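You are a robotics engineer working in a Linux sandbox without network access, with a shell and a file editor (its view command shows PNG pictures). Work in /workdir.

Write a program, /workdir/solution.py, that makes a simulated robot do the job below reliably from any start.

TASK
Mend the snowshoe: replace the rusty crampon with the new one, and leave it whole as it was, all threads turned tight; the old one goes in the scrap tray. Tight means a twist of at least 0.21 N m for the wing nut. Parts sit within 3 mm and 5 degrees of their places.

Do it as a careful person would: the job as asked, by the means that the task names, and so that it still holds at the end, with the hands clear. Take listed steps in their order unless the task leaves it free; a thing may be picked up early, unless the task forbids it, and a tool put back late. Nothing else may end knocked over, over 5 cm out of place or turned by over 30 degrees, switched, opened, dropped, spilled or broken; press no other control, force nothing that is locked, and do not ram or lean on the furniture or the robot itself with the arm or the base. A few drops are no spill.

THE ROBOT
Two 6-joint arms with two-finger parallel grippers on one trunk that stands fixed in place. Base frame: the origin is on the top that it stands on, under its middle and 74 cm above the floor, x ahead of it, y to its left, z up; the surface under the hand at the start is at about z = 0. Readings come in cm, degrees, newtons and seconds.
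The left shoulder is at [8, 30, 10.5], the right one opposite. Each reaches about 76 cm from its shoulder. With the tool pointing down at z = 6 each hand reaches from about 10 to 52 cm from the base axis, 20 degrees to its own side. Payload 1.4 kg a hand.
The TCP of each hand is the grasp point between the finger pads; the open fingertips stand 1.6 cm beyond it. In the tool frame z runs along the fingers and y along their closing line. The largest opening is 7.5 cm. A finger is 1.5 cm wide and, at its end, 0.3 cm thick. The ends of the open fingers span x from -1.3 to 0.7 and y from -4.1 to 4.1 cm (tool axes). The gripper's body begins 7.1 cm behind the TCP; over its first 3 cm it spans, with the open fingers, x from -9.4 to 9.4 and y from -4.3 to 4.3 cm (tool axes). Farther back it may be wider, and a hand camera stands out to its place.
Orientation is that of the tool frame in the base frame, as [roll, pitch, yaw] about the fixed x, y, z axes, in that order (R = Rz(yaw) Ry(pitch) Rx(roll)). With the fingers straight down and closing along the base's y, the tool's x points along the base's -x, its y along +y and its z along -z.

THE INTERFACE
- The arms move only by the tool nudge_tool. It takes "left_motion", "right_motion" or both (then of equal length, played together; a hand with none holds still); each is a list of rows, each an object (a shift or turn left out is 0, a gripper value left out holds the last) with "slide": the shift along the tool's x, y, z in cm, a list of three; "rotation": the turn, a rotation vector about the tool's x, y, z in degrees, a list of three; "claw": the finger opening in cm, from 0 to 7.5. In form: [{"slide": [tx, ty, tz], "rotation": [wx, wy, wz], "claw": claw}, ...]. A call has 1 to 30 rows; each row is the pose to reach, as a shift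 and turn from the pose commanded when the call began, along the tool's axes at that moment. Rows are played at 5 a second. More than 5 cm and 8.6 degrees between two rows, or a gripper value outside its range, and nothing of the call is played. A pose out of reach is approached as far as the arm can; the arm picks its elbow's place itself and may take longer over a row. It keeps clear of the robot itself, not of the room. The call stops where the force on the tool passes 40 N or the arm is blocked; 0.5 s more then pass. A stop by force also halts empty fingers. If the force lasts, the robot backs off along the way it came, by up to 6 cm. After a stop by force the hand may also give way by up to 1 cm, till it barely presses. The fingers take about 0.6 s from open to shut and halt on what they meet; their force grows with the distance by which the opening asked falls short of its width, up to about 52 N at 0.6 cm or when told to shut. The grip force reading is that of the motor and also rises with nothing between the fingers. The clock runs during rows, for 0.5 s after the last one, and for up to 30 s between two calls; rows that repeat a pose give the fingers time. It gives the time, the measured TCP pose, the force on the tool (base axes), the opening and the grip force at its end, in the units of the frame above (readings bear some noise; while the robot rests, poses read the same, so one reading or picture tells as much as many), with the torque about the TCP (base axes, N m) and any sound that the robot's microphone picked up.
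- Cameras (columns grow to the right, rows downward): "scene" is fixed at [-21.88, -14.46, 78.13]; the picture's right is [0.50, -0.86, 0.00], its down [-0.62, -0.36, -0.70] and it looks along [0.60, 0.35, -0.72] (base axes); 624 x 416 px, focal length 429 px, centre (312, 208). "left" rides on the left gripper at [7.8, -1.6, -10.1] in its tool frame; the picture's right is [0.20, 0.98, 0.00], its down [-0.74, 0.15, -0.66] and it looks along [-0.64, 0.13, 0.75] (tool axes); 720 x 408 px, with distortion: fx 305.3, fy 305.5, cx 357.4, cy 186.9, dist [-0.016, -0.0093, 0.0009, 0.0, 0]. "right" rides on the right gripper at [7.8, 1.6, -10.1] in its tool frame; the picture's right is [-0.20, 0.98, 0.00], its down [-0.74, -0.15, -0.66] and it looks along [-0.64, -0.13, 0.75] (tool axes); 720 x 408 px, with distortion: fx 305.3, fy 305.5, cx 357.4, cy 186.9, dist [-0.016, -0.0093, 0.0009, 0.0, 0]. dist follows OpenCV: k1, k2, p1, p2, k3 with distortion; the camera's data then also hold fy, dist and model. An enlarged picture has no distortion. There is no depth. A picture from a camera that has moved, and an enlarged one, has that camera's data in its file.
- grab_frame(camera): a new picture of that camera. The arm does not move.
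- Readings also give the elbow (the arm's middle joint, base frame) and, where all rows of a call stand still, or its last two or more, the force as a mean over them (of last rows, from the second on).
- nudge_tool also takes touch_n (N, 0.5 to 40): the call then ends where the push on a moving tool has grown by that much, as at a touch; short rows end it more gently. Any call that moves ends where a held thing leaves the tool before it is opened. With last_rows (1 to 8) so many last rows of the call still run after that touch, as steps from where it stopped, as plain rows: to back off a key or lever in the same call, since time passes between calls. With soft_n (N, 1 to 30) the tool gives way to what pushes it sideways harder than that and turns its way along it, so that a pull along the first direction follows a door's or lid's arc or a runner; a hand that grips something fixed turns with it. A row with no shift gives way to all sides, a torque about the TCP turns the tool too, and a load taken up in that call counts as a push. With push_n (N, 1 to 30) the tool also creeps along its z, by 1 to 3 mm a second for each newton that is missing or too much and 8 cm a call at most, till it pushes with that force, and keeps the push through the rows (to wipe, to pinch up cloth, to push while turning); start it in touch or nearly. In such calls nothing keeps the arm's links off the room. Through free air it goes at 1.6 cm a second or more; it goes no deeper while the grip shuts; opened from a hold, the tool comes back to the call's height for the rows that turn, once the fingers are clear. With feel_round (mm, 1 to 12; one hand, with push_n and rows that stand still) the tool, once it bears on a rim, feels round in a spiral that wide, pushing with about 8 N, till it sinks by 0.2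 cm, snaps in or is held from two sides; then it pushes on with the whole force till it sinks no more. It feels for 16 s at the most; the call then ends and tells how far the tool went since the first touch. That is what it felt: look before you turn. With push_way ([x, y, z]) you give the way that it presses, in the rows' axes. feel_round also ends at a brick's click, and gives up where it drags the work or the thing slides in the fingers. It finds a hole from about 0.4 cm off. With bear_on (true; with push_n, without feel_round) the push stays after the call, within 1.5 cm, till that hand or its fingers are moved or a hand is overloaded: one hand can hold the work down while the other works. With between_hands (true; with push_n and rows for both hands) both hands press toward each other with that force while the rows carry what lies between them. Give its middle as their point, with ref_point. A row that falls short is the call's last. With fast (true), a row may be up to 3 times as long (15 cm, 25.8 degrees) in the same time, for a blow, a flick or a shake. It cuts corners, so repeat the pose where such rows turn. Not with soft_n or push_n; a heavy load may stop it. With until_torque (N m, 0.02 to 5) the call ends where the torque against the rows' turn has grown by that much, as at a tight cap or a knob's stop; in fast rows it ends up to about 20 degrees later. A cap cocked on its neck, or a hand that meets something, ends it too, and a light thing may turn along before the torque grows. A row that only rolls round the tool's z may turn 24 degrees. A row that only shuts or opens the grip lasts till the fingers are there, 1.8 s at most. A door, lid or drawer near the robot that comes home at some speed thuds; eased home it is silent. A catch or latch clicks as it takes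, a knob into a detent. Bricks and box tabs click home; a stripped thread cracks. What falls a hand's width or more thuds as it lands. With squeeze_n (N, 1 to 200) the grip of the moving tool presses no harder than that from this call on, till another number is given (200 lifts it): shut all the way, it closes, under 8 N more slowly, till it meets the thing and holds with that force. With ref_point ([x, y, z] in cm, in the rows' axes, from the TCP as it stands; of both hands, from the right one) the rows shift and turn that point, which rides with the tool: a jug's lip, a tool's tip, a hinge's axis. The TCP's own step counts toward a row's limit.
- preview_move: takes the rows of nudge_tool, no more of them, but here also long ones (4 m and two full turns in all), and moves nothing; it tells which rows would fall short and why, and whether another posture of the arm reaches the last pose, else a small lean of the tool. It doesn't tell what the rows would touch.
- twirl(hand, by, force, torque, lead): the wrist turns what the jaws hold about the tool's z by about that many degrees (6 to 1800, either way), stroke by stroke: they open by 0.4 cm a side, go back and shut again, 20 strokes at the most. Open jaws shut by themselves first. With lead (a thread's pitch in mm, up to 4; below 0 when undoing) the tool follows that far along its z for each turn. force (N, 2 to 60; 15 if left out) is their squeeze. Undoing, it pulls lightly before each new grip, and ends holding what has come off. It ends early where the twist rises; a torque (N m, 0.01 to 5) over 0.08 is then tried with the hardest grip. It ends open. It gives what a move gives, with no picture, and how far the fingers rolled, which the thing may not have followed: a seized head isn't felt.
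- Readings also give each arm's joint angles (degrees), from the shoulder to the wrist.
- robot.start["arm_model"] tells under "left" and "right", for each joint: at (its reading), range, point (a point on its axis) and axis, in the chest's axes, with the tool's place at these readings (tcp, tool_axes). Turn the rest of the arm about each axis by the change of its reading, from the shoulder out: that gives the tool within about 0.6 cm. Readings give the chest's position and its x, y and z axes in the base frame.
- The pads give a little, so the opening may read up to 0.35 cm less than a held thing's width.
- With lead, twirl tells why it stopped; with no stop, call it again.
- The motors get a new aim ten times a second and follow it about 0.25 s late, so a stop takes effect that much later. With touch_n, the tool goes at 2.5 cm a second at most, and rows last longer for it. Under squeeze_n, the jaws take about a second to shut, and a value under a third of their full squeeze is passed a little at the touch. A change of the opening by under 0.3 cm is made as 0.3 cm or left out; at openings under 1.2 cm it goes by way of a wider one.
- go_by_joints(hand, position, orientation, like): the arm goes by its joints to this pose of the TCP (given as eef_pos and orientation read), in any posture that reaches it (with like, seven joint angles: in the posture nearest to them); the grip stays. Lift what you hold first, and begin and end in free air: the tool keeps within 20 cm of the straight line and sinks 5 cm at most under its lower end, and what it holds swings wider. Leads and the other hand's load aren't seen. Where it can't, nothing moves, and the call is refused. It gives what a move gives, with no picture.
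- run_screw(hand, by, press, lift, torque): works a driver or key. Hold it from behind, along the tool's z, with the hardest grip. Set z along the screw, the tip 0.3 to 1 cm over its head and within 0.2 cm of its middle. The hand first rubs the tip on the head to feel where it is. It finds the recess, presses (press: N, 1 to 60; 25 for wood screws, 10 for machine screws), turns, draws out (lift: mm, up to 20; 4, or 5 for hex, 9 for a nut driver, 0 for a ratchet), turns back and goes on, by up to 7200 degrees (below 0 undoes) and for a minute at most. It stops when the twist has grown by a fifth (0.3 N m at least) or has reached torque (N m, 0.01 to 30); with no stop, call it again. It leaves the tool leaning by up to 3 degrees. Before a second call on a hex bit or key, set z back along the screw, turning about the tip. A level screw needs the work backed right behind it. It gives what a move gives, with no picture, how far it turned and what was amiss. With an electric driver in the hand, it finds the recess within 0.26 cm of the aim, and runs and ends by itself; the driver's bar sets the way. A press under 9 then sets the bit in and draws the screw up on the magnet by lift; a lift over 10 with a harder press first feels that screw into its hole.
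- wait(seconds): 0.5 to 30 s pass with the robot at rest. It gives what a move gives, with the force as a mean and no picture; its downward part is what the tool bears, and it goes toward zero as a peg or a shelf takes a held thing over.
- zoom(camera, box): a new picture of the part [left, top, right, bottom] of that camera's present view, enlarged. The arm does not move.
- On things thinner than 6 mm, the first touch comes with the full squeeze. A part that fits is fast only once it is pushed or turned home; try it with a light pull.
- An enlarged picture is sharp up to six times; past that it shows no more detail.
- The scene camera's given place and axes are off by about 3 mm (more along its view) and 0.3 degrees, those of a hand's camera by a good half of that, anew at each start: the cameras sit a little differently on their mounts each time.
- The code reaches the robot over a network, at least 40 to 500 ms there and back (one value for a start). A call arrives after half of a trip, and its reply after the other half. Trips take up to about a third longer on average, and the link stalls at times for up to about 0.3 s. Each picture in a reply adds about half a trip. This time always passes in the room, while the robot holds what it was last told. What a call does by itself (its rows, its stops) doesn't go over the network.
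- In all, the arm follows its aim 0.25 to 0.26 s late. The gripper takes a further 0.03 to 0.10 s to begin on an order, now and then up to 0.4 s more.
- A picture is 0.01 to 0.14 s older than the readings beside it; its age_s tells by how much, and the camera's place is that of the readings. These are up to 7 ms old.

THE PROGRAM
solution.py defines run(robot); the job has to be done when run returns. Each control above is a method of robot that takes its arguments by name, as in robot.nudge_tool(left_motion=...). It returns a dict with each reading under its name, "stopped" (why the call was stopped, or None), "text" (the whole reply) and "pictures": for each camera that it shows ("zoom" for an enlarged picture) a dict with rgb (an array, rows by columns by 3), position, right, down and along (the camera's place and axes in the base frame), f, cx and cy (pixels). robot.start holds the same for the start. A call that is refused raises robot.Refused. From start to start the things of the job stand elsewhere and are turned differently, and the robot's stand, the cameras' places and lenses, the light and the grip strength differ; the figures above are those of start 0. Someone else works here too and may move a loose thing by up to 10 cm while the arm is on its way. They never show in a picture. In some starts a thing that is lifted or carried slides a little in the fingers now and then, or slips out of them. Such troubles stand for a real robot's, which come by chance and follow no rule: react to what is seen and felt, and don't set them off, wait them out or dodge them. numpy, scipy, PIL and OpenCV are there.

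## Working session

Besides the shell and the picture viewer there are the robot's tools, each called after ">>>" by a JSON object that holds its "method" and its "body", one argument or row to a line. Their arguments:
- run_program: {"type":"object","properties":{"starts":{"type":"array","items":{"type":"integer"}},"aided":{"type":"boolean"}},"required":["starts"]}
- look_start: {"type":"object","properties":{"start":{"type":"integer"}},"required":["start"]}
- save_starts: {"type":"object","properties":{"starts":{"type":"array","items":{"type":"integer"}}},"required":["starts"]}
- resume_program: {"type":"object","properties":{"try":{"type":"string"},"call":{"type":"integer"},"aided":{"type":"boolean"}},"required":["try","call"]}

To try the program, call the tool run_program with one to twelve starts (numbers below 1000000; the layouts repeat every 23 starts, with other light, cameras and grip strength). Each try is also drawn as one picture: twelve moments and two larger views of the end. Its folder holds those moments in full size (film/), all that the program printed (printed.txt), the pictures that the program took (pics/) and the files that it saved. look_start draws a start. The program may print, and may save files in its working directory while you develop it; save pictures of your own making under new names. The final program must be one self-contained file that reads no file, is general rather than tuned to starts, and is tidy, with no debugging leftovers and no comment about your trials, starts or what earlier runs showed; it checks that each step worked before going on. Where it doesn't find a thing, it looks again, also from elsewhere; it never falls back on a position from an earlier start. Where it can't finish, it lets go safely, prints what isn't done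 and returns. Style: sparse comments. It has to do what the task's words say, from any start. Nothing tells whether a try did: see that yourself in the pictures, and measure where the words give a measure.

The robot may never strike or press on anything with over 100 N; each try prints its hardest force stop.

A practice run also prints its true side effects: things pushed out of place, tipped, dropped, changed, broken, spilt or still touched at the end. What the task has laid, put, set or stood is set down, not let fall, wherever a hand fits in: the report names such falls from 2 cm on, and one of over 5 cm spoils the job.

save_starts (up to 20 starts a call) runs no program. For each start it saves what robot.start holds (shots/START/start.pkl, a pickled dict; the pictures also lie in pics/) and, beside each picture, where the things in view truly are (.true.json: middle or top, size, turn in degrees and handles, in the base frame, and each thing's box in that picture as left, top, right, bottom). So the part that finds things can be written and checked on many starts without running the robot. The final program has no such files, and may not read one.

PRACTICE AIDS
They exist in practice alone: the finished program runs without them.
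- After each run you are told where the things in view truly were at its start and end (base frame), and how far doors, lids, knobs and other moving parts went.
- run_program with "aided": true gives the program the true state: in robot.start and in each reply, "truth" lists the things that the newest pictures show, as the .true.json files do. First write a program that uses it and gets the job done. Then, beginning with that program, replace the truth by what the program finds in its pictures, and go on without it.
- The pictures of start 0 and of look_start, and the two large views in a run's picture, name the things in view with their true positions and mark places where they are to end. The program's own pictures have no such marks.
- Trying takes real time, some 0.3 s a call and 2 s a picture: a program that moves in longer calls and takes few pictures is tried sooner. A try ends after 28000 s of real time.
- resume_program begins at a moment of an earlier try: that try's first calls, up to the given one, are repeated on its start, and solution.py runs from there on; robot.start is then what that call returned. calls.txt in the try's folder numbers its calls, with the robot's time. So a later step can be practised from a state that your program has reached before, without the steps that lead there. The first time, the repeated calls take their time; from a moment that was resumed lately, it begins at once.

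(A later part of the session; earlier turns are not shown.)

```bash
cd /workdir && wc -l src/*.py && cat build.sh && cat src/a_geom.py src/b_body.py
```

```text
   95 src/a_geom.py
   90 src/b_body.py
  154 src/c_parts.py
  170 src/d_view.py
  260 src/e_arm.py
  119 src/f_find.py
  725 src/g_job.py
  158 src/h_steps.py
   17 src/z_run.py
 1788 total
#!/bin/bash
# usage: build.sh [dbg | experiment.py]
cd /workdir
if [ "$1" = dbg ]; then cat $(ls src/*.py | grep -v z_run) dbg.py src/z_run.py > solution.py
elif [ -n "$1" ]; then cat $(ls src/*.py | grep -v z_run) dbg.py truths.py $1 > solution.py; else cat src/*.py > solution.py; fi
python3 -m py_compile solution.py
"""Replace the rusty crampon of a snowshoe. Lengths are in cm, angles in degrees, poses are 4x4 matrices."""
from collections import namedtuple

import cv2
import numpy as np
from scipy.spatial import ConvexHull
from scipy.spatial.transform import Rotation


# ---------------------------------------------------------------- poses

def turn(vector):
    return Rotation.from_rotvec(vector, degrees=True).as_matrix()


def turn_vector(matrix):
    return Rotation.from_matrix(matrix[:3, :3]).as_rotvec(degrees=True)


def pose(position=(0, 0, 0), axes=np.eye(3)):
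    result = np.eye(4)
    result[:3, :3], result[:3, 3] = axes, position
    return result


def flat(x, y, z, yaw=0.0):
    return pose((x, y, z), turn((0, 0, yaw)))


def inv(frame):
    return pose(-frame[:3, :3].T @ frame[:3, 3], frame[:3, :3].T)


def apply(frame, points):
    return np.asarray(points, float) @ frame[:3, :3].T + frame[:3, 3]


def wrap(angle, period=360.0):
    return (angle + period / 2) % period - period / 2


def yaw_of(frame):
    return np.degrees(np.arctan2(frame[1, 0] - frame[0, 1], frame[0, 0] + frame[1, 1]))


def tilt_of(frame):
    return np.degrees(np.arccos(np.clip(frame[2, 2], -1, 1)))


def unit(vectors):
    return vectors / np.maximum(np.linalg.norm(vectors, axis=-1, keepdims=True), 1e-9)


def norm(vector):
    return float(np.linalg.norm(vector))


def nudge(step):
    return pose(step[:3], turn(step[3:]))


def levelled(frame, z):
    return flat(frame[0, 3], frame[1, 3], z, yaw_of(frame))


def difference(a, b):
    return np.r_[a[:3, 3] - b[:3, 3], turn_vector(a[:3, :3] @ b[:3, :3].T)]


def distance(a, b):
    return norm(a[:3, 3] - b[:3, 3])


def shifted(frame, change):
    """The pose moved along (and turned about) the base's axes."""
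    change = np.r_[change, np.zeros(6 - len(change))]
    return pose(frame[:3, 3] + change[:3], turn(change[3:]) @ frame[:3, :3])


def raised(frame, height):
    return shifted(frame, (0, 0, height))


def line(a, b, step=2.0, angle=7.5):
    change = difference(b, a)
    count = int(max(1, np.ceil(norm(change[:3]) / step), np.ceil(norm(change[3:]) / angle)))
    return [shifted(a, change * k / count) for k in range(1, count + 1)]


def grid(*axes):
    return np.stack(np.meshgrid(*axes, indexing='ij'), -1).reshape(-1, len(axes))


def span(half, step):
    return np.arange(-round(half / step), round(half / step) + 1) * step


# ---------------------------------------------------------------- shapes

# Typical looks as (log red/green, log green/blue, weighted log brightness); ANY and CHROME have none.
ANY, CHROME, BLUE, BLACK, GREY, RUST, YELLOW, ORANGE, RED, WOOD = range(10)
LOOKS = np.array([[0, 0, 0], [0, 0, 0], [-0.8, -0.3, -0.2], [0.03, 0.08, -0.35], [0.03, 0.08, 0.0],
                  [0.55, 0.35, -0.25], [0.15, 1.4, 0.1], [0.7, 0.9, 0.0], [1.2, 0.2, -0.1], [0.22, 0.5, 0.15]])


class Body:
    """Convex solids, and points sampled along their edges."""

    def __init__(self, spacing, frame=np.eye(4)):
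        self.spacing, self.frame = spacing, frame
        self.solids = []
        self.samples = np.zeros((0, 15))

    def _sample(self, a, b, normal_a, normal_b, sharp, inner=-1):
        length = norm(b - a)
        count = max(1, round(length / self.spacing))
        rows = [[*(a + (b - a) * (k + 0.5) / count), *(b - a) / length, *normal_a, *normal_b,
                 sharp, inner, length / count / self.spacing] for k in range(count)]
        self.samples = np.vstack([self.samples, rows])

    def solid(self, points, colour, edges=True):
        points = apply(self.frame, points)
        hull = ConvexHull(points)
        centre = points.mean(0)
        planes = np.unique(hull.equations.round(6), axis=0)
        self.solids.append((planes, centre, np.linalg.norm(points - centre, axis=1).max(), colour))
        normals = hull.equations[:, :3]
        for i, corners in enumerate(hull.simplices if edges else []):
            for k, j in enumerate(hull.neighbors[i]):
                bend = normals[i] @ normals[j]
                if j > i and bend < 0.9999:
                    self._sample(*points[np.delete(corners, k)], normals[i], normals[j], bend < 0.85)

    def box(self, xs, ys, zs, colour, edges=True):
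        self.solid([(x, y, z) for x in xs for y in ys for z in zs], colour, edges)

    def rod(self, stations, colour, sides=16, edges=True):
        """A solid of revolution through (centre, radius) stations."""
        axis = unit(np.subtract(stations[-1][0], stations[0][0]).astype(float))
        u = unit(np.cross(axis, (0, 1, 0) if abs(axis[1]) < 0.9 else (1, 0, 0)))
        angles = np.arange(sides) * 2 * np.pi / sides
        circle = np.outer(np.cos(angles), u) + np.outer(np.sin(angles), np.cross(axis, u))
        self.solid(np.vstack([np.add(c, r * circle) for c, r in stations]), colour, edges)

    def seam(self, points, inner=-1):
        """A line on a face that looks up."""
        points = apply(self.frame, points)
            self._sample(a, b, (0, 0, 1), (0, 0, 1), True, inner)

    def ring(self, x, y, z, radius):
        angles = np.linspace(0, 2 * np.pi, 21)
        self.seam(np.c_[x + radius * np.cos(angles), y + radius * np.sin(angles), np.full(21, z)], ANY)


def clearance(balls, things):
    """The least room between any of the balls (x, y, z, radius) and the things, for each set of balls."""
    room = np.full(balls.shape[:-1], np.inf)
    for body, frame in things:
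        local = apply(inv(frame), balls[..., :3])
        for planes, *_ in body.solids:
            room = np.minimum(room, (local @ planes[:, :3].T + planes[:, 3]).max(-1) - balls[..., 3])
    return room.min(-1)


def cast(origin, rays, things):
    """Depth, colour and normal of the first solid along each ray."""
    depth = np.full(len(rays), np.inf)
    colours = np.full(len(rays), ANY)
    normals = np.zeros((len(rays), 3))
    for body, frame in things:
        start, ways = apply(inv(frame), origin), rays @ frame[:3, :3]
        for planes, centre, radius, colour in body.solids:
            along = ways @ (centre - start)
            near = np.flatnonzero(norm(centre - start) ** 2 - along ** 2 < radius ** 2)
            if not len(near):
                continue
            slope = ways[near] @ planes[:, :3].T
            t = -(planes[:, :3] @ start + planes[:, 3] + 0.002) / np.where(slope == 0, 1e-12, slope)
            entries = np.where(slope < 0, t, -np.inf)
            entry, leave = entries.max(1), np.where(slope >= 0, t, np.inf).min(1)
            hit = (entry < leave) & (entry > 0) & (entry < depth[near])
            depth[near[hit]], colours[near[hit]] = entry[hit], colour
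            normals[near[hit]] = planes[entries[hit].argmax(1), :3] @ frame[:3, :3].T
    return depth, colours, normals
```

```bash
cd /workdir && cat src/c_parts.py src/d_view.py
```

```text
PLATE_Z, DECK_Z, TRAY_FLOOR = 7.8, -0.68, 0.4
STUDS = (-3.4, 3.4)
STUD_TOP = 2.0
CRAMPON_THICK, BAR_THICK = 0.3, 0.5
KEY = (1.2, -1.7)
FRAME_HALF = [(-26.8, 0.7, -0.81), (-25.07, 3.96, -0.81), (-19.27, 6.6, -0.81), (7.5, 6.6, -0.81),
              (12.5, 5.53, -2.0), (15.8, 2.47, -3.8)]
FRAME_LOOP = np.array(FRAME_HALF + [(x, -y, z) for x, y, z in FRAME_HALF[::-1]])


def make_shoe():
    """The snowshoe about the middle of its binding plate's face, with x toward the nose."""
    body = Body(0.3)
    body.solid([(x * (5.69 - dx), y * (3.39 - dy), z) for x in (-1, 1) for y in (-1, 1)
                for dx, dy, z in ((0.11, 0.11, 0), (0, 0.11, -0.11), (0.11, 0, -0.11), (0, 0.11, -0.39),
                                  (0.11, 0, -0.39), (0.11, 0.11, -0.5))], BLACK)
    body.rod([((*KEY, 0), 0.3), ((*KEY, 0.4), 0.3), ((*KEY, 0.65), 0.18)], ORANGE)
    for a, b in zip(FRAME_LOOP, np.roll(FRAME_LOOP, 1, 0)):
        body.rod([(a, 0.75), (b, 0.75)], BLUE)
    deck = [(-6.45, 6.6), (-19.27, 6.6), (-26.4, 0.3)]
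    body.solid([(x, s * y, z) for x, y in deck for s in (-1, 1) for z in (DECK_Z - 0.2, DECK_Z)], BLACK)
    body.solid([(x, s * y, z + dz) for x, y, z in FRAME_HALF[3:] for s in (-1, 1) for dz in (-0.1, 0.1)], BLACK, False)
    body.box((-1.61, 1.61), (-6.6, 6.6), (-0.92, -0.62), BLACK)
    for s in (-1, 1):
        for x in (-8.05, -14.15):
            body.rod([((x - 1.15, s * 6.6, -0.81), 0.85), ((x + 1.15, s * 6.6, -0.81), 0.85)], BLACK, edges=False)
            body.ring(x + 0.1, s * 4.85, DECK_Z + 0.08, 0.34)
        for xs in ((-9.3, -12.9), (-15.4, -19.0)):
            body.seam([(x, s * 5.85, DECK_Z + 0.01) for x in xs])
        body.solid([(x, s * y + dy, z) for x, y in ((-12.1, 1.95), (-18.0, 2.9)) for dy in (-0.12, 0.12)
                    for z in (DECK_Z, DECK_Z + 1.0)], BLACK, False)
    return body


def make_stud():
    body = Body(0.08)
    body.rod([((0, 0, 0), 0.3), ((0, 0, STUD_TOP - 0.15), 0.3), ((0, 0, STUD_TOP), 0.2)], CHROME)
    return body


def make_crampon(colour, overturned=False):
    body = Body(0.2, pose((0, 0, 1.76), turn((0, -3.55, 0)) @ turn((180, 0, 0))) if overturned else pose())
    body.box((-5.4, 5.4), (-2.7, 2.7), (0, CRAMPON_THICK), colour)
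    for s in (-1, 1):
        ys = (s * 2.7, s * 2.45)
        body.box((-1.6, 1.6), ys, (CRAMPON_THICK, 1.29), colour)
        for x in (-4.4, -2.5, 2.5):
            body.solid([(x + k * half, y, z) for k in (-1, 1) for y in ys
                        for half, z in ((0.79, CRAMPON_THICK), (0.15, 1.49))], colour)
        body.solid([(x, s * 1.8 + k * half, z) for k in (-1, 1) for x in (5.15, 5.4)
                    for half, z in ((0.9, CRAMPON_THICK), (0.15, 2.09))], colour)
    for x, y in ((STUDS[0], 0), (STUDS[1], 0), KEY):
        body.ring(x, y, 0 if overturned else CRAMPON_THICK, 0.375)
    return body


def make_bar():
    body = Body(0.15)
    body.box((-4.6, 4.6), (-1.05, 1.05), (0, BAR_THICK), YELLOW)
    body.solid([(x * (0.79 - dx), y * (0.79 - dy), z) for x in (-1, 1) for y in (-1, 1)
                for dx, dy, z in ((0.06, 0.06, 2.25), (0, 0.06, 2.19), (0.06, 0, 2.19), (0, 0.06, 0.4), (0.06, 0, 0.4))],
               YELLOW)
    for x in STUDS:
        body.ring(x, 0, BAR_THICK, 0.375)
    return body


def make_nut():
    body = Body(0.1)
    body.rod([((0, 0, 0), 0.863), ((0, 0, 1.3), 0.863)], CHROME, 24)
    body.ring(0, 0, 1.3, 0.33)
    wing = ((0.53, 1.3), (0.9, 2.48), (1.495, 2.48), (1.495, 1.1), (0.81, 0.56), (0.53, 0.56))
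    for s in (-1, 1):
        body.solid([(s * x, y, z) for y in (-0.195, 0.195) for x, z in wing], CHROME)
    return body


def make_tray():
    body = Body(0.4)
    arc = np.radians([0, 30, 60, 90])
    outer, inner = (np.vstack([((7.03, 5.03) + radius * np.c_[np.cos(arc), np.sin(arc)])[::x * y] * (x, y)
                               for x, y in ((1, 1), (-1, 1), (-1, -1), (1, -1))]) for radius in (0.9, 0.65))
    body.solid([(*point, z) for point in outer for z in (0.15, TRAY_FLOOR)], RED, False)
    for k in range(len(outer)):
        body.solid([(*point, z) for point in (outer[k - 1], outer[k], inner[k - 1], inner[k]) for z in (0.15, 3.17)], RED)
    return body


def make_leaflet():
    body = Body(1.0)
    body.solid([(x, y, z) for x in (-21, 21) for y, z in ((-9.65, 0), (3.8, 26.5), (9.65, 0))], GREY)
    return body


def make_block(xs, ys, zs):
    body = Body(1.0)
    body.box(xs, ys, zs, ANY, False)
    return body


def make_cradle():
    """The wooden stand and the binding under the snowshoe, in the snowshoe's frame."""
    body = make_block((-20.3, 9.3), (-9.7, 9.7), (-PLATE_Z, -6.9))
    body.box((-17, 6), (-4.5, 4.5), (-6.9, -1.2), ANY, False)
    for x in (-17, 6):
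        body.box((x - 1.4, x + 1.4), (-9.2, 9.2), (-6.9, -1.56), ANY, False)
        for s in (-1, 1):
            body.box((x - 1.4, x + 1.4), (s * 7.4, s * 9.2), (-1.56, -0.1), ANY, False)
    return body


def make_mast():
    body = Body(1.0)
    body.rod([((0, 0, 0), 5.0), ((0, 0, 6), 5.0), ((0, 0, 10), 3.3)], ANY, edges=False)
    body.rod([((0, 0, 9), 2.0), ((-13, 0, 62), 3.2)], ANY, edges=False)
    return body


def make_base():
    """The room that an arm's foot and shoulder claim, about its first axis."""
    body = make_block((-4, 2.3), (-10.2, 10.2), (0, 7.5))
    body.rod([((0.5, 0, 0), 5.0), ((0.5, 0, 15), 5.0)], ANY, edges=False)
    return body


def make_hand():
    """The gripper's body and the camera, as seen from afar."""
    body = make_block((-9.4, 0.7), (-5.5, 5.5), (-14, -5.9))
    body.box((0, 10), (-3, 3), (-14, -9), ANY, False)
    return body


def make_finger(side):
    body = Body(0.15)
    tip = [(x, y, 1.43) for x in (0.63, -0.52) for y in (0, 0.25)]
    knee = [(x, y, -1.14) for x in (0.61, -2.85) for y in (0.08, 0.73)]
    root = [(0.6, 0.355, -5.4), (-6.4, 0.355, -5.4), (0.54, 2.56, -5.4), (-6.4, 1.28, -5.4)]
    body.solid(np.multiply(tip + knee, (1, side, 1)), BLACK)
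    body.solid(np.multiply(knee + root, (1, side, 1)), BLACK)
    body.box((-9.4, 0.7), (side * -4.0, side * 2.6), (-9.0, -5.9), BLACK, False)
    return body


SHOE, STUD, BAR, NUT = make_shoe(), make_stud(), make_bar(), make_nut()
OLD, NEW, TRAY, LEAFLET = make_crampon(RUST), make_crampon(GREY), make_tray(), make_leaflet()
OVERTURNED = {OLD: make_crampon(RUST, True), NEW: make_crampon(GREY, True)}
CRADLE, MAST, BASE, HAND = make_cradle(), make_mast(), make_base(), make_hand()
FINGERS = {side: make_finger(side) for side in (-1, 1)}


def fingers(gap, tool=np.eye(4)):
    return [(body, tool @ pose((0, side * gap / 2, 0))) for side, body in FINGERS.items()]


# ---------------------------------------------------------------- pictures

class View:
    """An undistorted picture with its camera's pose."""

    def __init__(self, picture):
        self.f, self.centre = picture['f'], np.array([picture['cx'], picture['cy']], float)
        self.rgb = picture['rgb']
        if 'dist' in picture:
            given = np.array([[self.f, 0, picture['cx']], [0, picture['fy'], picture['cy']], [0, 0, 1]])
            plain = np.array([[self.f, 0, picture['cx']], [0, self.f, picture['cy']], [0, 0, 1]])
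            self.rgb = cv2.undistort(self.rgb, given, np.array(picture['dist'], float), None, plain)
        axes = np.column_stack([picture['right'], picture['down'], picture['along']])
        self.frame = pose(picture['position'], Rotation.from_matrix(axes).as_matrix())
        self.size = np.array(self.rgb.shape[1::-1])
        logs = np.log(cv2.GaussianBlur(self.rgb.astype(np.float32), (0, 0), 0.8) + 14)
        red, green, blue = np.moveaxis(logs, 2, 0)
        self.look = np.dstack([red - green, green - blue, 0.5 * (logs.mean(2) - np.log(115))]).astype(np.float32)

    def project(self, points):
        local = (np.asarray(points, float) - self.frame[:3, 3]) @ self.frame[:3, :3]
        return self.centre + self.f * local[..., :2] / np.maximum(local[..., 2:], 0.1)

    def rays(self, pixels):
        plane = (np.asarray(pixels, float) - self.centre) / self.f
        return unit(np.concatenate([plane, np.ones_like(plane[..., :1])], -1)) @ self.frame[:3, :3].T

    def on_level(self, pixels, z):
        rays = self.rays(pixels)
        return self.frame[:3, 3] + rays * (z - self.frame[2, 3]) / np.minimum(rays[..., 2:], -1e-3)

    def shows(self, pixels, margin=0):
        return np.all((pixels >= margin) & (pixels <= self.size - 1 - margin), axis=-1)


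def take_view(robot, camera, box=None):
    if box is None:
        return View(robot.grab_frame(camera=camera)['pictures'][camera])
    return View(robot.zoom(camera=camera, box=box)['pictures']['zoom'])


def pick(image, pixels):
    return cv2.remap(image, pixels[..., 0].astype(np.float32), pixels[..., 1].astype(np.float32),
                     cv2.INTER_LINEAR, borderMode=cv2.BORDER_REPLICATE)


class Outline:
    """The edges of some things as a view should show them, with the contrast expected across each."""

    def __init__(self, view, things, others=(), ground=ANY, anywhere=False):
        eye = view.frame[:3, 3]
        points, tangents, weights, inner = [], [], [], []
        for body, frame in things:
            s = body.samples
            to_eye = apply(inv(frame), eye) - s[:, :3]
            front_a, front_b = (s[:, 6:9] * to_eye).sum(1) > 0, (s[:, 9:12] * to_eye).sum(1) > 0
            s = s[np.where(s[:, 12] > 0, front_a | front_b, front_a != front_b)]
            points.append(apply(frame, s[:, :3]))
            tangents.append(s[:, 3:6] @ frame[:3, :3].T)
            inner.append(s[:, 13].astype(int))
            weights.append(s[:, 14])
        points, tangents, weights, inner = map(np.concatenate, (points, tangents, weights, inner))
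        pixels = view.project(points)
        distance = np.linalg.norm(points - eye, axis=1)
        scene = [*things, *others]
        along = (view.project(points + 0.01 * tangents) - pixels) * distance[:, None] / (0.01 * view.f)
        weights = weights * np.minimum(np.linalg.norm(along, axis=1), 1)
        normals = unit(along[:, ::-1] * (1, -1))
        keep = (view.shows(pixels, 4) | anywhere) & ((points - eye) @ view.frame[:3, 2] > 1)
        keep[keep] = cast(eye, unit(points[keep] - eye), scene)[0] > distance[keep] - 0.04
        points, pixels, normals, weights, inner = (v[keep] for v in (points, pixels, normals, weights, inner))
        (depth_a, colour_a, face_a), (depth_b, colour_b, face_b) = (
            cast(eye, view.rays(pixels + side * normals), scene) for side in (-1.5, 1.5))
        colour_a[np.isinf(depth_a)] = colour_b[np.isinf(depth_b)] = ground
        colour_b = np.where(inner >= 0, inner, colour_b)
        known = (colour_a > CHROME) & (colour_b > CHROME) & (colour_a != colour_b)
        alike = (colour_a == colour_b) & (inner < 0)
        weights = weights * np.where(alike, 0.4 * ((face_a * face_b).sum(1) < 0.85), 1)
        contrast = unit(LOOKS[colour_b] - LOOKS[colour_a]) * known[:, None]
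        keep = weights > 0.05
        self.points, self.pixels, self.normals, self.weights, self.contrast, self.known, self.alike = (
            v[keep] for v in (points, pixels, normals, weights, contrast, known, alike))

    def strength(self, steps):
        """How well colour steps (edge, ..., 3) across the edges agree with what is expected, from 0 to 1."""
        shape = (-1,) + (1,) * (steps.ndim - 2)
        size = np.linalg.norm(steps, axis=-1)
        signed = (steps * self.contrast.reshape(*shape, 3)).sum(-1)
        value = np.where(self.known.reshape(shape), np.maximum(1.4 * signed - 0.4 * size, 0), size)
        return value / (value + 0.15)


def search(view, outline, moves, blur):
    """Scores the outline after each of the rigid moves; blur is the slack in pixels."""
    soft = cv2.GaussianBlur(view.look, (0, 0), blur)
    gx, gy = (cv2.Sobel(soft, cv2.CV_32F, *order) * blur / 3.2 for order in ((1, 0), (0, 1)))
    scores = []
    for chunk in np.array_split(np.asarray(moves), len(moves) // 400 + 1):
        points = np.einsum('mij,nj->nmi', chunk[:, :3, :3], outline.points) + chunk[:, :3, 3]
        pixels = view.project(points)
        nx, ny = outline.normals.T[:, :, None, None]
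        dx, dy = pick(gx, pixels), pick(gy, pixels)
        value = outline.strength(dx * nx + dy * ny) - 0.7 * outline.strength(dy * nx - dx * ny)
        scores.append(outline.weights @ (value * view.shows(pixels)) / outline.weights.sum())
    return np.concatenate(scores)


def edge_profiles(view, outline, reach):
    """Edge strength along each normal, at its local peaks, and the offsets of those peaks in pixels."""
    offsets = np.arange(-reach - 3, reach + 4.0)
    line = outline.pixels[:, None] + offsets[:, None] * outline.normals[:, None]
    side = outline.normals[:, None, ::-1] * (1, -1)
    values = sum(pick(view.look, line + k * side) for k in (-1.5, 0, 1.5)) / 3
    value = outline.strength(0.5 * (values[:, 3:-1] + values[:, 4:] - values[:, 1:-3] - values[:, :-4]))
    value *= view.shows(line[:, 2:-2], 2)
    before, here, after = value[:, :-2], value[:, 1:-1], value[:, 2:]
    peak = (here > before) & (here >= after)
    shift = 0.5 * (before - after) / np.minimum(before - 2 * here + after, -1e-6)
    return here * peak, offsets[3:-3] + shift * peak


Fit = namedtuple('Fit', 'frame share spread')


def best(*fits):
    return max(fits, key=lambda found: found.share)


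def fit(view, parts, frame, slack, others=(), ground=ANY, reaches=(10, 5, 3)):
    """Refines the pose of a rigid group of parts by their edges.

    slack gives the prior's spread along and about the group's own axes. Returns the pose, the share of edges
    that were found where it puts them, and the pose's covariance.
    """
    prior, stiffness = frame, np.diag(1 / np.square(slack))
    for reach in reaches:
        outline = Outline(view, [(body, frame @ place) for body, place in parts], others, ground)
        counted = outline.weights * ~outline.alike
        if counted.sum() < 8:
            return Fit(prior, 0.0, np.linalg.inv(stiffness))
        local = apply(inv(frame), outline.points)
        slopes = np.transpose([((view.project(apply(frame @ nudge(step * 0.01), local)) - outline.pixels)
                                * outline.normals).sum(1) / 0.01 for step in np.eye(6)])
        peaks, offsets = edge_profiles(view, outline, reach)
        away = inv(prior) @ frame
        away = np.r_[away[:3, 3], turn_vector(away)]
        step = np.zeros(6)
        for width in np.geomspace(reach * 0.6, max(0.8, reach * 0.2), 8):
            miss = offsets - (slopes @ step)[:, None]
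            pull = peaks ** 2 * np.exp(-0.5 * (miss / width) ** 2)
            pull /= pull.sum(1, keepdims=True) + 0.03
            weights = 0.25 * outline.weights * pull.sum(1)
            target = (pull * offsets).sum(1) / np.maximum(pull.sum(1), 1e-9)
            spread = np.linalg.inv(slopes.T @ (slopes * weights[:, None]) + stiffness)
            step = spread @ (slopes.T @ (weights * target) - stiffness @ away)
        frame = frame @ nudge(step)
    found = (peaks * (np.abs(offsets - (slopes @ step)[:, None]) < 1.5)).max(1) > 0.25
    return Fit(frame, float(counted @ found / counted.sum()), spread)


def catch(view, parts, frame, steps, blur, others=(), ground=ANY):
    """The best of some steps (along and about the group's own axes) from a rough pose."""
    outline = Outline(view, [(body, frame @ place) for body, place in parts], others, ground)
    if len(outline.points) < 8:
        return frame
    moved = np.tile(np.eye(4), (len(steps), 1, 1))
    moved[:, :3, :3], moved[:, :3, 3] = turn(steps[:, 3:]), steps[:, :3]
    return frame @ moved[search(view, outline, frame @ moved @ inv(frame), blur).argmax()]
```

```bash
cd /workdir && cat src/e_arm.py
```

```text
# ---------------------------------------------------------------- arms

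JOINTS = [0, 1, 3, 4, 5, 6]
JOINT_MARGINS = np.array([5, 5, 12, 3.5, 5, 6])
FINGERTIP = 1.43
CLOSE_BOX = [130, 0, 590, 260]
WIDE_BOX = [40, 0, 680, 362]
# Spread of the unseen errors: joint zeros, finger place, base shift and yaw, shoulder and elbow sag.
ERROR_SPREAD = np.array([2.0] * 6 + [0.15] * 3 + [0.7, 0.7, 0.3, 0.7] + [1.0] * 2)
ERROR_DRIFT = np.array([0.04, 0.02, 0.02, 0.04, 0.04, 0.06] + [0.002] * 3 + [0.04, 0.04, 0.03, 0.04] + [0.0] * 2)
FINGER_BALLS = np.vstack([np.linspace(a, b, count) for a, b, count in (
    ((0, 0.1, 1.0, 0.5), (0.2, 0.3, -1.1, 0.45), 3), ((-1.2, 0.2, 0, 0.45), (-6, 0.8, -5.4, 0.5), 6),
    ((0.2, 0.7, -2.2, 0.45), (0.1, 2.1, -5.4, 0.5), 3), ((-1.5, 0.5, -2.2, 0.5), (-3, 1.4, -5.4, 0.6), 3),
    ((-8.6, 0.7, -6.7, 0.9), (0, 1.8, -6.7, 0.9), 5))])
HAND_BALLS = np.array([(x, s * y, z, r) for s in (-1, 1) for x, y, z, r in (
    (-4, 2, -9.5, 3.0), (-7.5, 2.5, -8.7, 2.0), (-0.5, 2.7, -8.5, 1.6), (3.5, 0.8, -12, 1.8), (8.3, 1.2, -10.8, 2.1))])
Route = namedtuple('Route', 'cost path bends room')


class Unfinished(Exception):
    """A step could not be done."""


def hand_pose(position, heading):
    """Fingers down, the camera looking toward heading."""
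    return pose(position, turn((0, 0, heading)) @ np.diag([-1.0, 1, -1]))


def heading_of(tool):
    return np.degrees(np.arctan2(-tool[1, 0], -tool[0, 0]))


def wobbled(poses, angle, fade=True):
    """The poses leaning round in a cone about their origins, which shakes off the joints' friction."""
    sizes = np.linspace(angle, 0 if fade else angle, len(poses))
    phases = np.arange(len(poses)) * np.pi / 3
    return [shifted(frame, size * np.array([0, 0, 0, np.cos(phase), np.sin(phase), np.cos(phase + 0.8)]))
            for frame, size, phase in zip(poses, sizes, phases)]


def finger_balls(gap):
    finger = FINGER_BALLS + (0, gap / 2, 0, 0)
    return np.vstack([finger, finger * (1, -1, 1, 1)])


class Arm:
    """One arm, moved in true coordinates through a running estimate of its motors' errors."""

    def __init__(self, robot, side):
        self.robot, self.side, self.reply = robot, side, robot.start
        model = robot.start['arm_model'][side]
        chest = np.array(robot.start['chest position'], float)
        self.zero = np.array(model['at'])[JOINTS]
        self.limits = np.array(model['range'])[JOINTS]
        self.axes = unit(np.array(model['axis'])[JOINTS])
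        self.points = np.array(model['point'])[JOINTS] + chest
        self.rest = pose(model['tcp'] + chest, Rotation.from_matrix(np.transpose(model['tool_axes'])).as_matrix())
        self.error, self.spread = np.zeros(len(ERROR_SPREAD)), np.diag(ERROR_SPREAD ** 2)
        self.command, self.registered = self.read, False
        view = View(robot.start['pictures'][side])
        view.frame = inv(self.read) @ view.frame
        offset = fit(view, fingers(self.gap), pose(), [0.2] * 3 + [0.1] * 3, reaches=(10, 6, 3, 3)).frame
        self.mount = inv(offset) @ view.frame

    @property
    def read(self):
        angles = self.reply[self.side + '_orientation']
        return pose(self.reply[self.side + '_eef_pos'], Rotation.from_euler('xyz', angles, degrees=True).as_matrix())

    @property
    def joints(self):
        return np.array(self.reply[self.side + '_joint angles'])[JOINTS]

    @property
    def gap(self):
        return self.reply[self.side + '_finger_gap']

    @property
    def tool(self):
        return shifted(self.read, self.offset(self.joints))

    @property
    def goal(self):
        return shifted(self.command, self.offset(self.joints))

    def bearing(self, frame):
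        x, y = frame[:2, 3] - self.points[0, :2]
        return np.degrees(np.arctan2(y, x))

    def chain(self, joints):
        """The tool's pose, its slopes by each joint, and a point on each joint's axis."""
        frame, axes, points = np.eye(4), [], []
        for axis, point, axes_turn in zip(self.axes, self.points, turn(self.axes * (joints - self.zero)[:, None])):
            axes.append(frame[:3, :3] @ axis)
            points.append(apply(frame, point))
            frame = frame @ pose(point - axes_turn @ point, axes_turn)
        frame, axes, points = frame @ self.rest, np.array(axes), np.array(points)
        return frame, np.vstack([np.radians(np.cross(axes, frame[:3, 3] - points)).T, axes.T]), points

    def solve(self, target, joints=None):
        """Joint angles that reach the pose, or None."""
        if joints is None:
            swing, roll = self.bearing(target), wrap(heading_of(target) - self.bearing(target))
            joints = np.array([swing * self.axes[0, 2], 25, 73, 82, 90, roll * self.axes[5, 2]])
        for _ in range(15):
            frame, slopes, _ = self.chain(joints)
            miss = difference(target, frame)
            if np.abs(miss).max() < 0.03:
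                return joints
            step = np.linalg.solve(slopes.T @ slopes + 1e-4 * np.eye(6), slopes.T @ miss)
            joints = joints + step * min(1, 30 / np.abs(step).max())
        return None

    def posture(self, target):
        """Joint angles well within their ranges that truly reach the pose, or None."""
        joints = self.solve(target) if norm(apply(target, (0, 0, -20)) - self.points[1]) < 60 else None
        if joints is not None:
            joints = self.solve(shifted(target, -self.offset(joints)), joints)
        if joints is not None and np.all(np.abs(joints - self.limits.mean(1))
                                         < np.ptp(self.limits, axis=1) / 2 - JOINT_MARGINS):
            return joints
        return None

    def leaned(self, target, most=40):
        """The pose with the fingertips leaning outward just enough to be reached."""
        axis = turn((0, 0, self.bearing(target)))[:, 1]
        for lean in (0, 2, 5, 9, 14, 20, 26, 33, 40):
            trial = shifted(target, (0, 0, 0, *-lean * axis))
            if lean <= most and self.posture(trial) is not None:
                return trial
        return target

    def balls(self, joints, *extra):
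        """Balls that cover the arm up to its fingers, and what else is given in the tool's frame."""
        frame, slopes, points = self.chain(joints)
        frame = shifted(frame, self.error_terms(frame, slopes, points) @ self.error)
        links = np.vstack([np.linspace(a, b, 5) for a, b in zip(points[1:4], points[[2, 3, 5]])])[2:]
        hand = np.vstack([HAND_BALLS, *extra])
        return np.vstack([np.c_[links, np.full(len(links), 4.5)], np.c_[apply(frame, hand[:, :3]), hand[:, 3]]])

    def shape(self):
        """Solids that cover the arm as it stands."""
        frame, points = self.tool, self.chain(self.joints)[2]
        links = make_block(points[0, 0] + (-4, 4), points[0, 1] + (-10.5, 10.5), (0, 0.5))
        for a, b in zip([points[0] * (1, 1, 0), *points[1:4]], [points[0] + (0, 0, 7), *points[[2, 3, 5]]]):
            links.rod([(a - 3 * unit(b - a), 4.7), (b + 3 * unit(b - a), 4.7)], ANY, 8, False)
        return [(links, pose()), (HAND, frame), *fingers(self.gap, frame)]

    @staticmethod
    def error_terms(frame, slopes, points):
        terms = np.zeros((6, len(ERROR_SPREAD)))
        terms[:, :6], terms[:3, 6:9], terms[:3, 9:12] = slopes, frame[:3, :3], np.eye(3)
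        terms[:, 12] = *np.radians(np.cross((0, 0, 1), frame[:3, 3] - (30, 12, 0))), 0, 0, 1
        terms[:, 13:] = slopes[:, 1:3] * np.linalg.norm((points[4] - points[1:3])[:, :2], axis=1) / 30
        return terms

    def offset(self, joints):
        """How far the tool truly lies from where the motors read it."""
        return self.error_terms(*self.chain(joints)) @ self.error

    def doubt(self):
        """The spread of the tool's true pose, along and about the base's axes."""
        terms = self.error_terms(*self.chain(self.joints))
        return np.sqrt(np.diag(terms @ self.spread @ terms.T))

    def learn(self, view, known, seen):
        """Takes in that a thing seen at one pose is known to stand at another, and corrects the view."""
        terms = self.error_terms(*self.chain(self.joints))
        tool = known @ inv(seen.frame) @ view.tool
        lever = np.kron(np.eye(2), known[:3, :3])
        lever[:3, 3:] = np.radians(np.cross(known[:3, :3].T, tool[:3, 3] - known[:3, 3])).T
        noise = lever @ seen.spread @ lever.T + np.diag(np.repeat([0.02, 0.06], 3) ** 2)
        news = difference(tool, self.tool)
        self.spread += np.diag(ERROR_DRIFT ** 2)
        self.spread[9:13, 9:13] += np.diag(np.square([*news[:3], news[5]]))
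        gain = self.spread @ terms.T @ np.linalg.inv(terms @ self.spread @ terms.T + noise)
        self.error += gain @ news
        self.spread -= gain @ terms @ self.spread
        view.tool, view.frame = self.tool, self.tool @ self.mount

    def look(self, box):
        view = take_view(self.robot, self.side, box)
        view.tool, view.frame = self.tool, self.tool @ self.mount
        return view

    def send(self, commands, claws=None, **options):
        """Plays poses as the motors read them. Returns why it stopped early."""
        last, steps = self.command, []
        for command, claw in zip(commands, claws if isinstance(claws, list) else [claws] * len(commands)):
            steps += [(part, claw) for part in line(last, command, 4.8, 24 if options.get('fast') else 8.4)]
            last = command
        for first in range(0, len(steps), 30):
            rows = []
            for command, claw in steps[first:first + 30]:
                step = inv(self.command) @ command
                rows.append({'slide': step[:3, 3].tolist(), 'rotation': turn_vector(step).tolist()})
                if claw is not None:
                    rows[-1]['claw'] = float(claw)
            self.reply = self.robot.nudge_tool(**{self.side + '_motion': rows}, **options)
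            lag = difference(self.read, command)
            short = 'out of reach' in self.reply['text'] or norm(lag[:3]) > 2.5 or norm(lag[3:]) > 15
            stopped = self.reply['stopped'] or ('it fell short' if short else None)
            self.command = self.read if stopped else command
            if stopped:
                return stopped
        return None

    def play(self, poses, claws=None, **options):
        """Runs through true poses, with one opening or one for each pose."""
        joints, commands = self.joints, []
        for target in poses:
            solved = self.solve(shifted(target, -self.offset(joints)), joints)
            joints = joints if solved is None else solved
            commands.append(shifted(target, -self.offset(joints)))
        return self.send(commands, claws, **options)

    def go(self, target, claw=None, step=2.0, **options):
        return self.play(line(self.goal, target, step), claw, **options)

    def settle(self, target, claw=None, within=0.1):
        target = self.leaned(target, 14)
        for _ in range(3):
            stopped = self.play(line(self.goal, target) + wobbled([target] * 19, 2.0), claw)
            self.command = self.read
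            if stopped or distance(self.tool, target) < within:
                break
        return stopped

    def grip(self, claw, **options):
        return self.send([self.command], claw, **options)

    def route(self, goal, obstacles, extra, risk):
        """The joint path to a posture that keeps best clear of the obstacles at the least risk."""
        def rate(bends):
            stops = [start, *np.clip(bends, low, high), goal] if len(bends) else [start, goal]
            legs = [np.linspace(a, b, int(np.ceil(np.abs((b - a) / (4, 4, 5, 6, 6, 16)).max())) + 1)[1:]
                    for a, b in zip(stops, stops[1:])]
            path = np.vstack([start, *legs])
            balls, ramp = np.array([self.balls(joints, *extra) for joints in path]), 0.5 * np.arange(len(path))
            room = obstacles(balls)
            wanted = np.minimum(np.minimum(room[0] + ramp, room[-1] + ramp[::-1]), 3.0)
            cost = np.sum(np.maximum(wanted - room, 0) ** 2) + risk(balls) + 0.02 * len(path)
            return Route(cost, path, bends, (room - np.minimum(wanted, 0)).min())

        start, draws = self.joints, np.random.default_rng(0)
        low, high = self.limits.T + np.outer((1, -1), JOINT_MARGINS)
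        found = rate([])
        for attempt in range(200):
            if found.cost < 0.5 + 0.02 * (attempt + len(found.path)):
                break
            if len(found.bends) and attempt > 30 and attempt % 3:
                bends, change = found.bends, draws.normal(0, 1, (2, 6)) * (4, 4, 4, 0, 0, 0)
            else:
                bends = start + np.outer(draws.uniform(0, 0.5, 2) + (0, 0.5), goal - start)
                change = draws.normal(0, 1, (1, 6)) * (8, 12, 10, 0, 0, 0) * (1 + attempt / 80) + (0, -8, -4, 0, 0, 0)
            change[:, 3] = -change[:, 1] - change[:, 2]
            found = min(found, rate(bends + change), key=lambda route: route.cost)
        return found
```

```bash
cd /workdir && cat src/f_find.py
```

```text
# ---------------------------------------------------------------- finding things

TABLE_AREA = ((0, 75), (-45, 78))
Pattern = namedtuple('Pattern', 'body colour inside outside cell yaws')


def border(half_x, half_y, z, step):
    points = grid(np.linspace(-half_x, half_x, round(2 * half_x / step) + 1),
                  np.linspace(-half_y, half_y, round(2 * half_y / step) + 1), [z])
    return points[(np.abs(points[:, :2]) > (half_x - 1e-6, half_y - 1e-6)).any(1)]


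def frame_points(scale):
    ends = zip(FRAME_LOOP, np.roll(FRAME_LOOP, 1, 0))
    points = np.vstack([np.linspace(a, b, int(norm(b - a) / 1.5) + 1, endpoint=False) for a, b in ends])
    return (points - (-5.5, 0, 0)) * (1 + scale / 21, 1 + scale / 6.6, 1) + (-5.5, 0, 0)


def leaflet_points(xs, shares):
    return np.array([(x, -9.65 + 13.45 * max(share, 0) + 30 * min(share, 0), 26.5 * max(share, 0))
                     for x in xs for share in shares])


SHOE_PATTERN = Pattern(SHOE, BLUE, frame_points(0), np.vstack([frame_points(-2.5), frame_points(2.5)])[::2], 0.5,
                       np.arange(0, 360, 3))
TRAY_PATTERN = Pattern(TRAY, RED, np.vstack([border(7.3, 5.3, 3, 2), grid(span(5, 2.5), span(3, 3), [1.5])]),
                       border(10, 8, 3, 2), 0.5, np.arange(0, 180, 6))
NEW_PATTERN = Pattern(NEW, GREY, grid(span(4.5, 1.5), span(1.8, 1.8), [0.5]), border(7.2, 4.5, 0.5, 1.5), 0.5,
                      np.arange(0, 180, 9))
OLD_PATTERN = NEW_PATTERN._replace(body=OLD, colour=RUST)
BAR_PATTERN = Pattern(BAR, YELLOW, grid(span(4.2, 0.7), span(0.7, 0.7), [0.5]), border(5.6, 2.1, 0.5, 0.7), 0.25,
                      np.arange(0, 180, 6))
NUT_PATTERN = Pattern(NUT, CHROME, grid(span(1.2, 0.3), [0], [1.0, 2.0]), border(2.4, 1.8, 0, 0.6), 0.25,
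                      np.arange(0, 180, 15))
LEAFLET_PATTERN = Pattern(LEAFLET, GREY, leaflet_points(span(19.5, 3.9), np.linspace(0.05, 0.95, 7)),
                          np.vstack([leaflet_points((-23, 23), np.linspace(0.05, 0.95, 14)),
                                     leaflet_points(span(20, 2.5), (-0.06, 1.07))]), 1.0, np.arange(-180, 0, 3))


def tinted(view, colour):
    red_green, green_blue, brightness = np.moveaxis(view.look, 2, 0)
    if colour == BLUE:
        return (red_green < -0.25) & (brightness > -0.7)
    if colour == RED:
        return (red_green > 0.65) & (green_blue < 0.4)
    if colour == RUST:
        return (red_green > 0.32) & (red_green < 0.8) & (green_blue < 0.55)
    if colour == YELLOW:
        return (green_blue > 0.85) & (red_green < 0.45)
    if colour == CHROME:
        return (np.abs(red_green) < 0.2) * (green_blue < 0.4) * np.clip(4 * brightness + 0.7, 0, 1)
    return (np.abs(red_green) < 0.14) & (green_blue < 0.27) & (brightness > -0.3)


def depth_map(view, things, step=4):
    """How far the nearest of the things is at or next to each pixel."""
    columns, rows = (np.arange(step / 2, size, step) for size in view.size)
    depth = cast(view.frame[:3, 3], view.rays(grid(rows, columns)[:, ::-1]), things)[0]
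    depth = np.minimum(depth, 999).reshape(len(rows), len(columns)).astype(np.float32)
    return cv2.resize(cv2.erode(depth, np.ones((3, 3))), tuple(view.size), interpolation=cv2.INTER_NEAREST)


def spots(views, pattern, z, things, area=TABLE_AREA, count=4):
    """The poses at height z where a pattern's colour fits the views best, with their scores, best first."""
    points = np.vstack([pattern.inside, pattern.outside])
    sizes = np.array([len(pattern.inside), len(pattern.outside)])
    weights = np.repeat((0.5, -0.5) / sizes, sizes).astype(np.float32)
    pad = int(np.linalg.norm(points[:, :2], axis=1).max() / pattern.cell) + 2
    xs, ys = (np.arange(low - pad * pattern.cell, high + pad * pattern.cell, pattern.cell) for low, high in area)
    levels, level_of = np.unique(np.round(points[:, 2] * 2) / 2, return_inverse=True)
    cells = grid(z + levels, xs, ys)[:, [1, 2, 0]].reshape(-1, len(ys), 3)
    votes, voters = np.zeros((2, *cells.shape[:2]), np.float32)
    for view in views:
        pixels, ways = view.project(cells), cells - view.frame[:3, 3]
        matching = pick(cv2.GaussianBlur(tinted(view, pattern.colour).astype(np.float32), (0, 0), 1.0), pixels)
        free = pick(depth_map(view, things + view.arms), pixels) > np.linalg.norm(ways, axis=-1) - 2
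        free |= (matching > 0.5) & (pattern.colour in (BLUE, RED))
        free &= view.shows(pixels) & (ways @ view.frame[:3, 2] > 1)
        votes += free * (2 * matching - 1)
        voters += free
    maps = (votes / np.maximum(voters, 1)).reshape(len(levels), len(xs), len(ys))
    scores = np.zeros((len(pattern.yaws), len(xs) - 2 * pad, len(ys) - 2 * pad), np.float32)
    for score, yaw in zip(scores, pattern.yaws):
        offsets = np.round(apply(flat(0, 0, 0, yaw), points)[:, :2] / pattern.cell).astype(int) + pad
        for (i, j), level, weight in zip(offsets, level_of, weights):
            score += weight * maps[level, i:i + score.shape[0], j:j + score.shape[1]]
    found = []
    for _ in range(count):
        k, i, j = np.unravel_index(scores.argmax(), scores.shape)
        found.append((flat(xs[i + pad], ys[j + pad], z, pattern.yaws[k]), float(scores[k, i, j])))
        similar = np.abs(wrap(pattern.yaws - pattern.yaws[k])) < 40
        scores[similar, max(i - 6, 0):i + 7, max(j - 6, 0):j + 7] = -1
    return found


def area_around(frame, reach=14):
    return np.add.outer(frame[:2, 3], (-reach, reach))


def box_around(view, points, margin=1.3):
    """A box of the picture's own shape that holds the points."""
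    pixels = np.clip(view.project(points), 0, view.size)
    half = view.size / 2 * np.clip((np.ptp(pixels, axis=0) * margin / view.size).max(), 0.17, 1)
    middle = np.clip((pixels.min(0) + pixels.max(0)) / 2, half, view.size - half)
    return np.r_[middle - half, middle + half].round().astype(int).tolist()


def fit_lying(view, body, guess, things, reach, slack):
    """Fits the edges of a thing that lies level, from a rough pose. A new crampon is tried both ways round."""
    alone, pixel = [(body, pose())], distance(guess, view.frame) / view.f
    step = max(3 * pixel, reach / 10)
    steps = grid(span(reach, step), span(reach, step), [0], [0], [0], span(9, 3))
    seen = fit(view, alone, catch(view, alone, guess, steps, step / pixel, things, WOOD), slack, things, WOOD, (12, 8, 5, 3))
    if body is NEW:
        other = fit(view, alone, seen.frame @ flat(0, 0, 0, 180), slack, things, WOOD, (8, 5, 3))
        return best(seen, other)
    return seen
```

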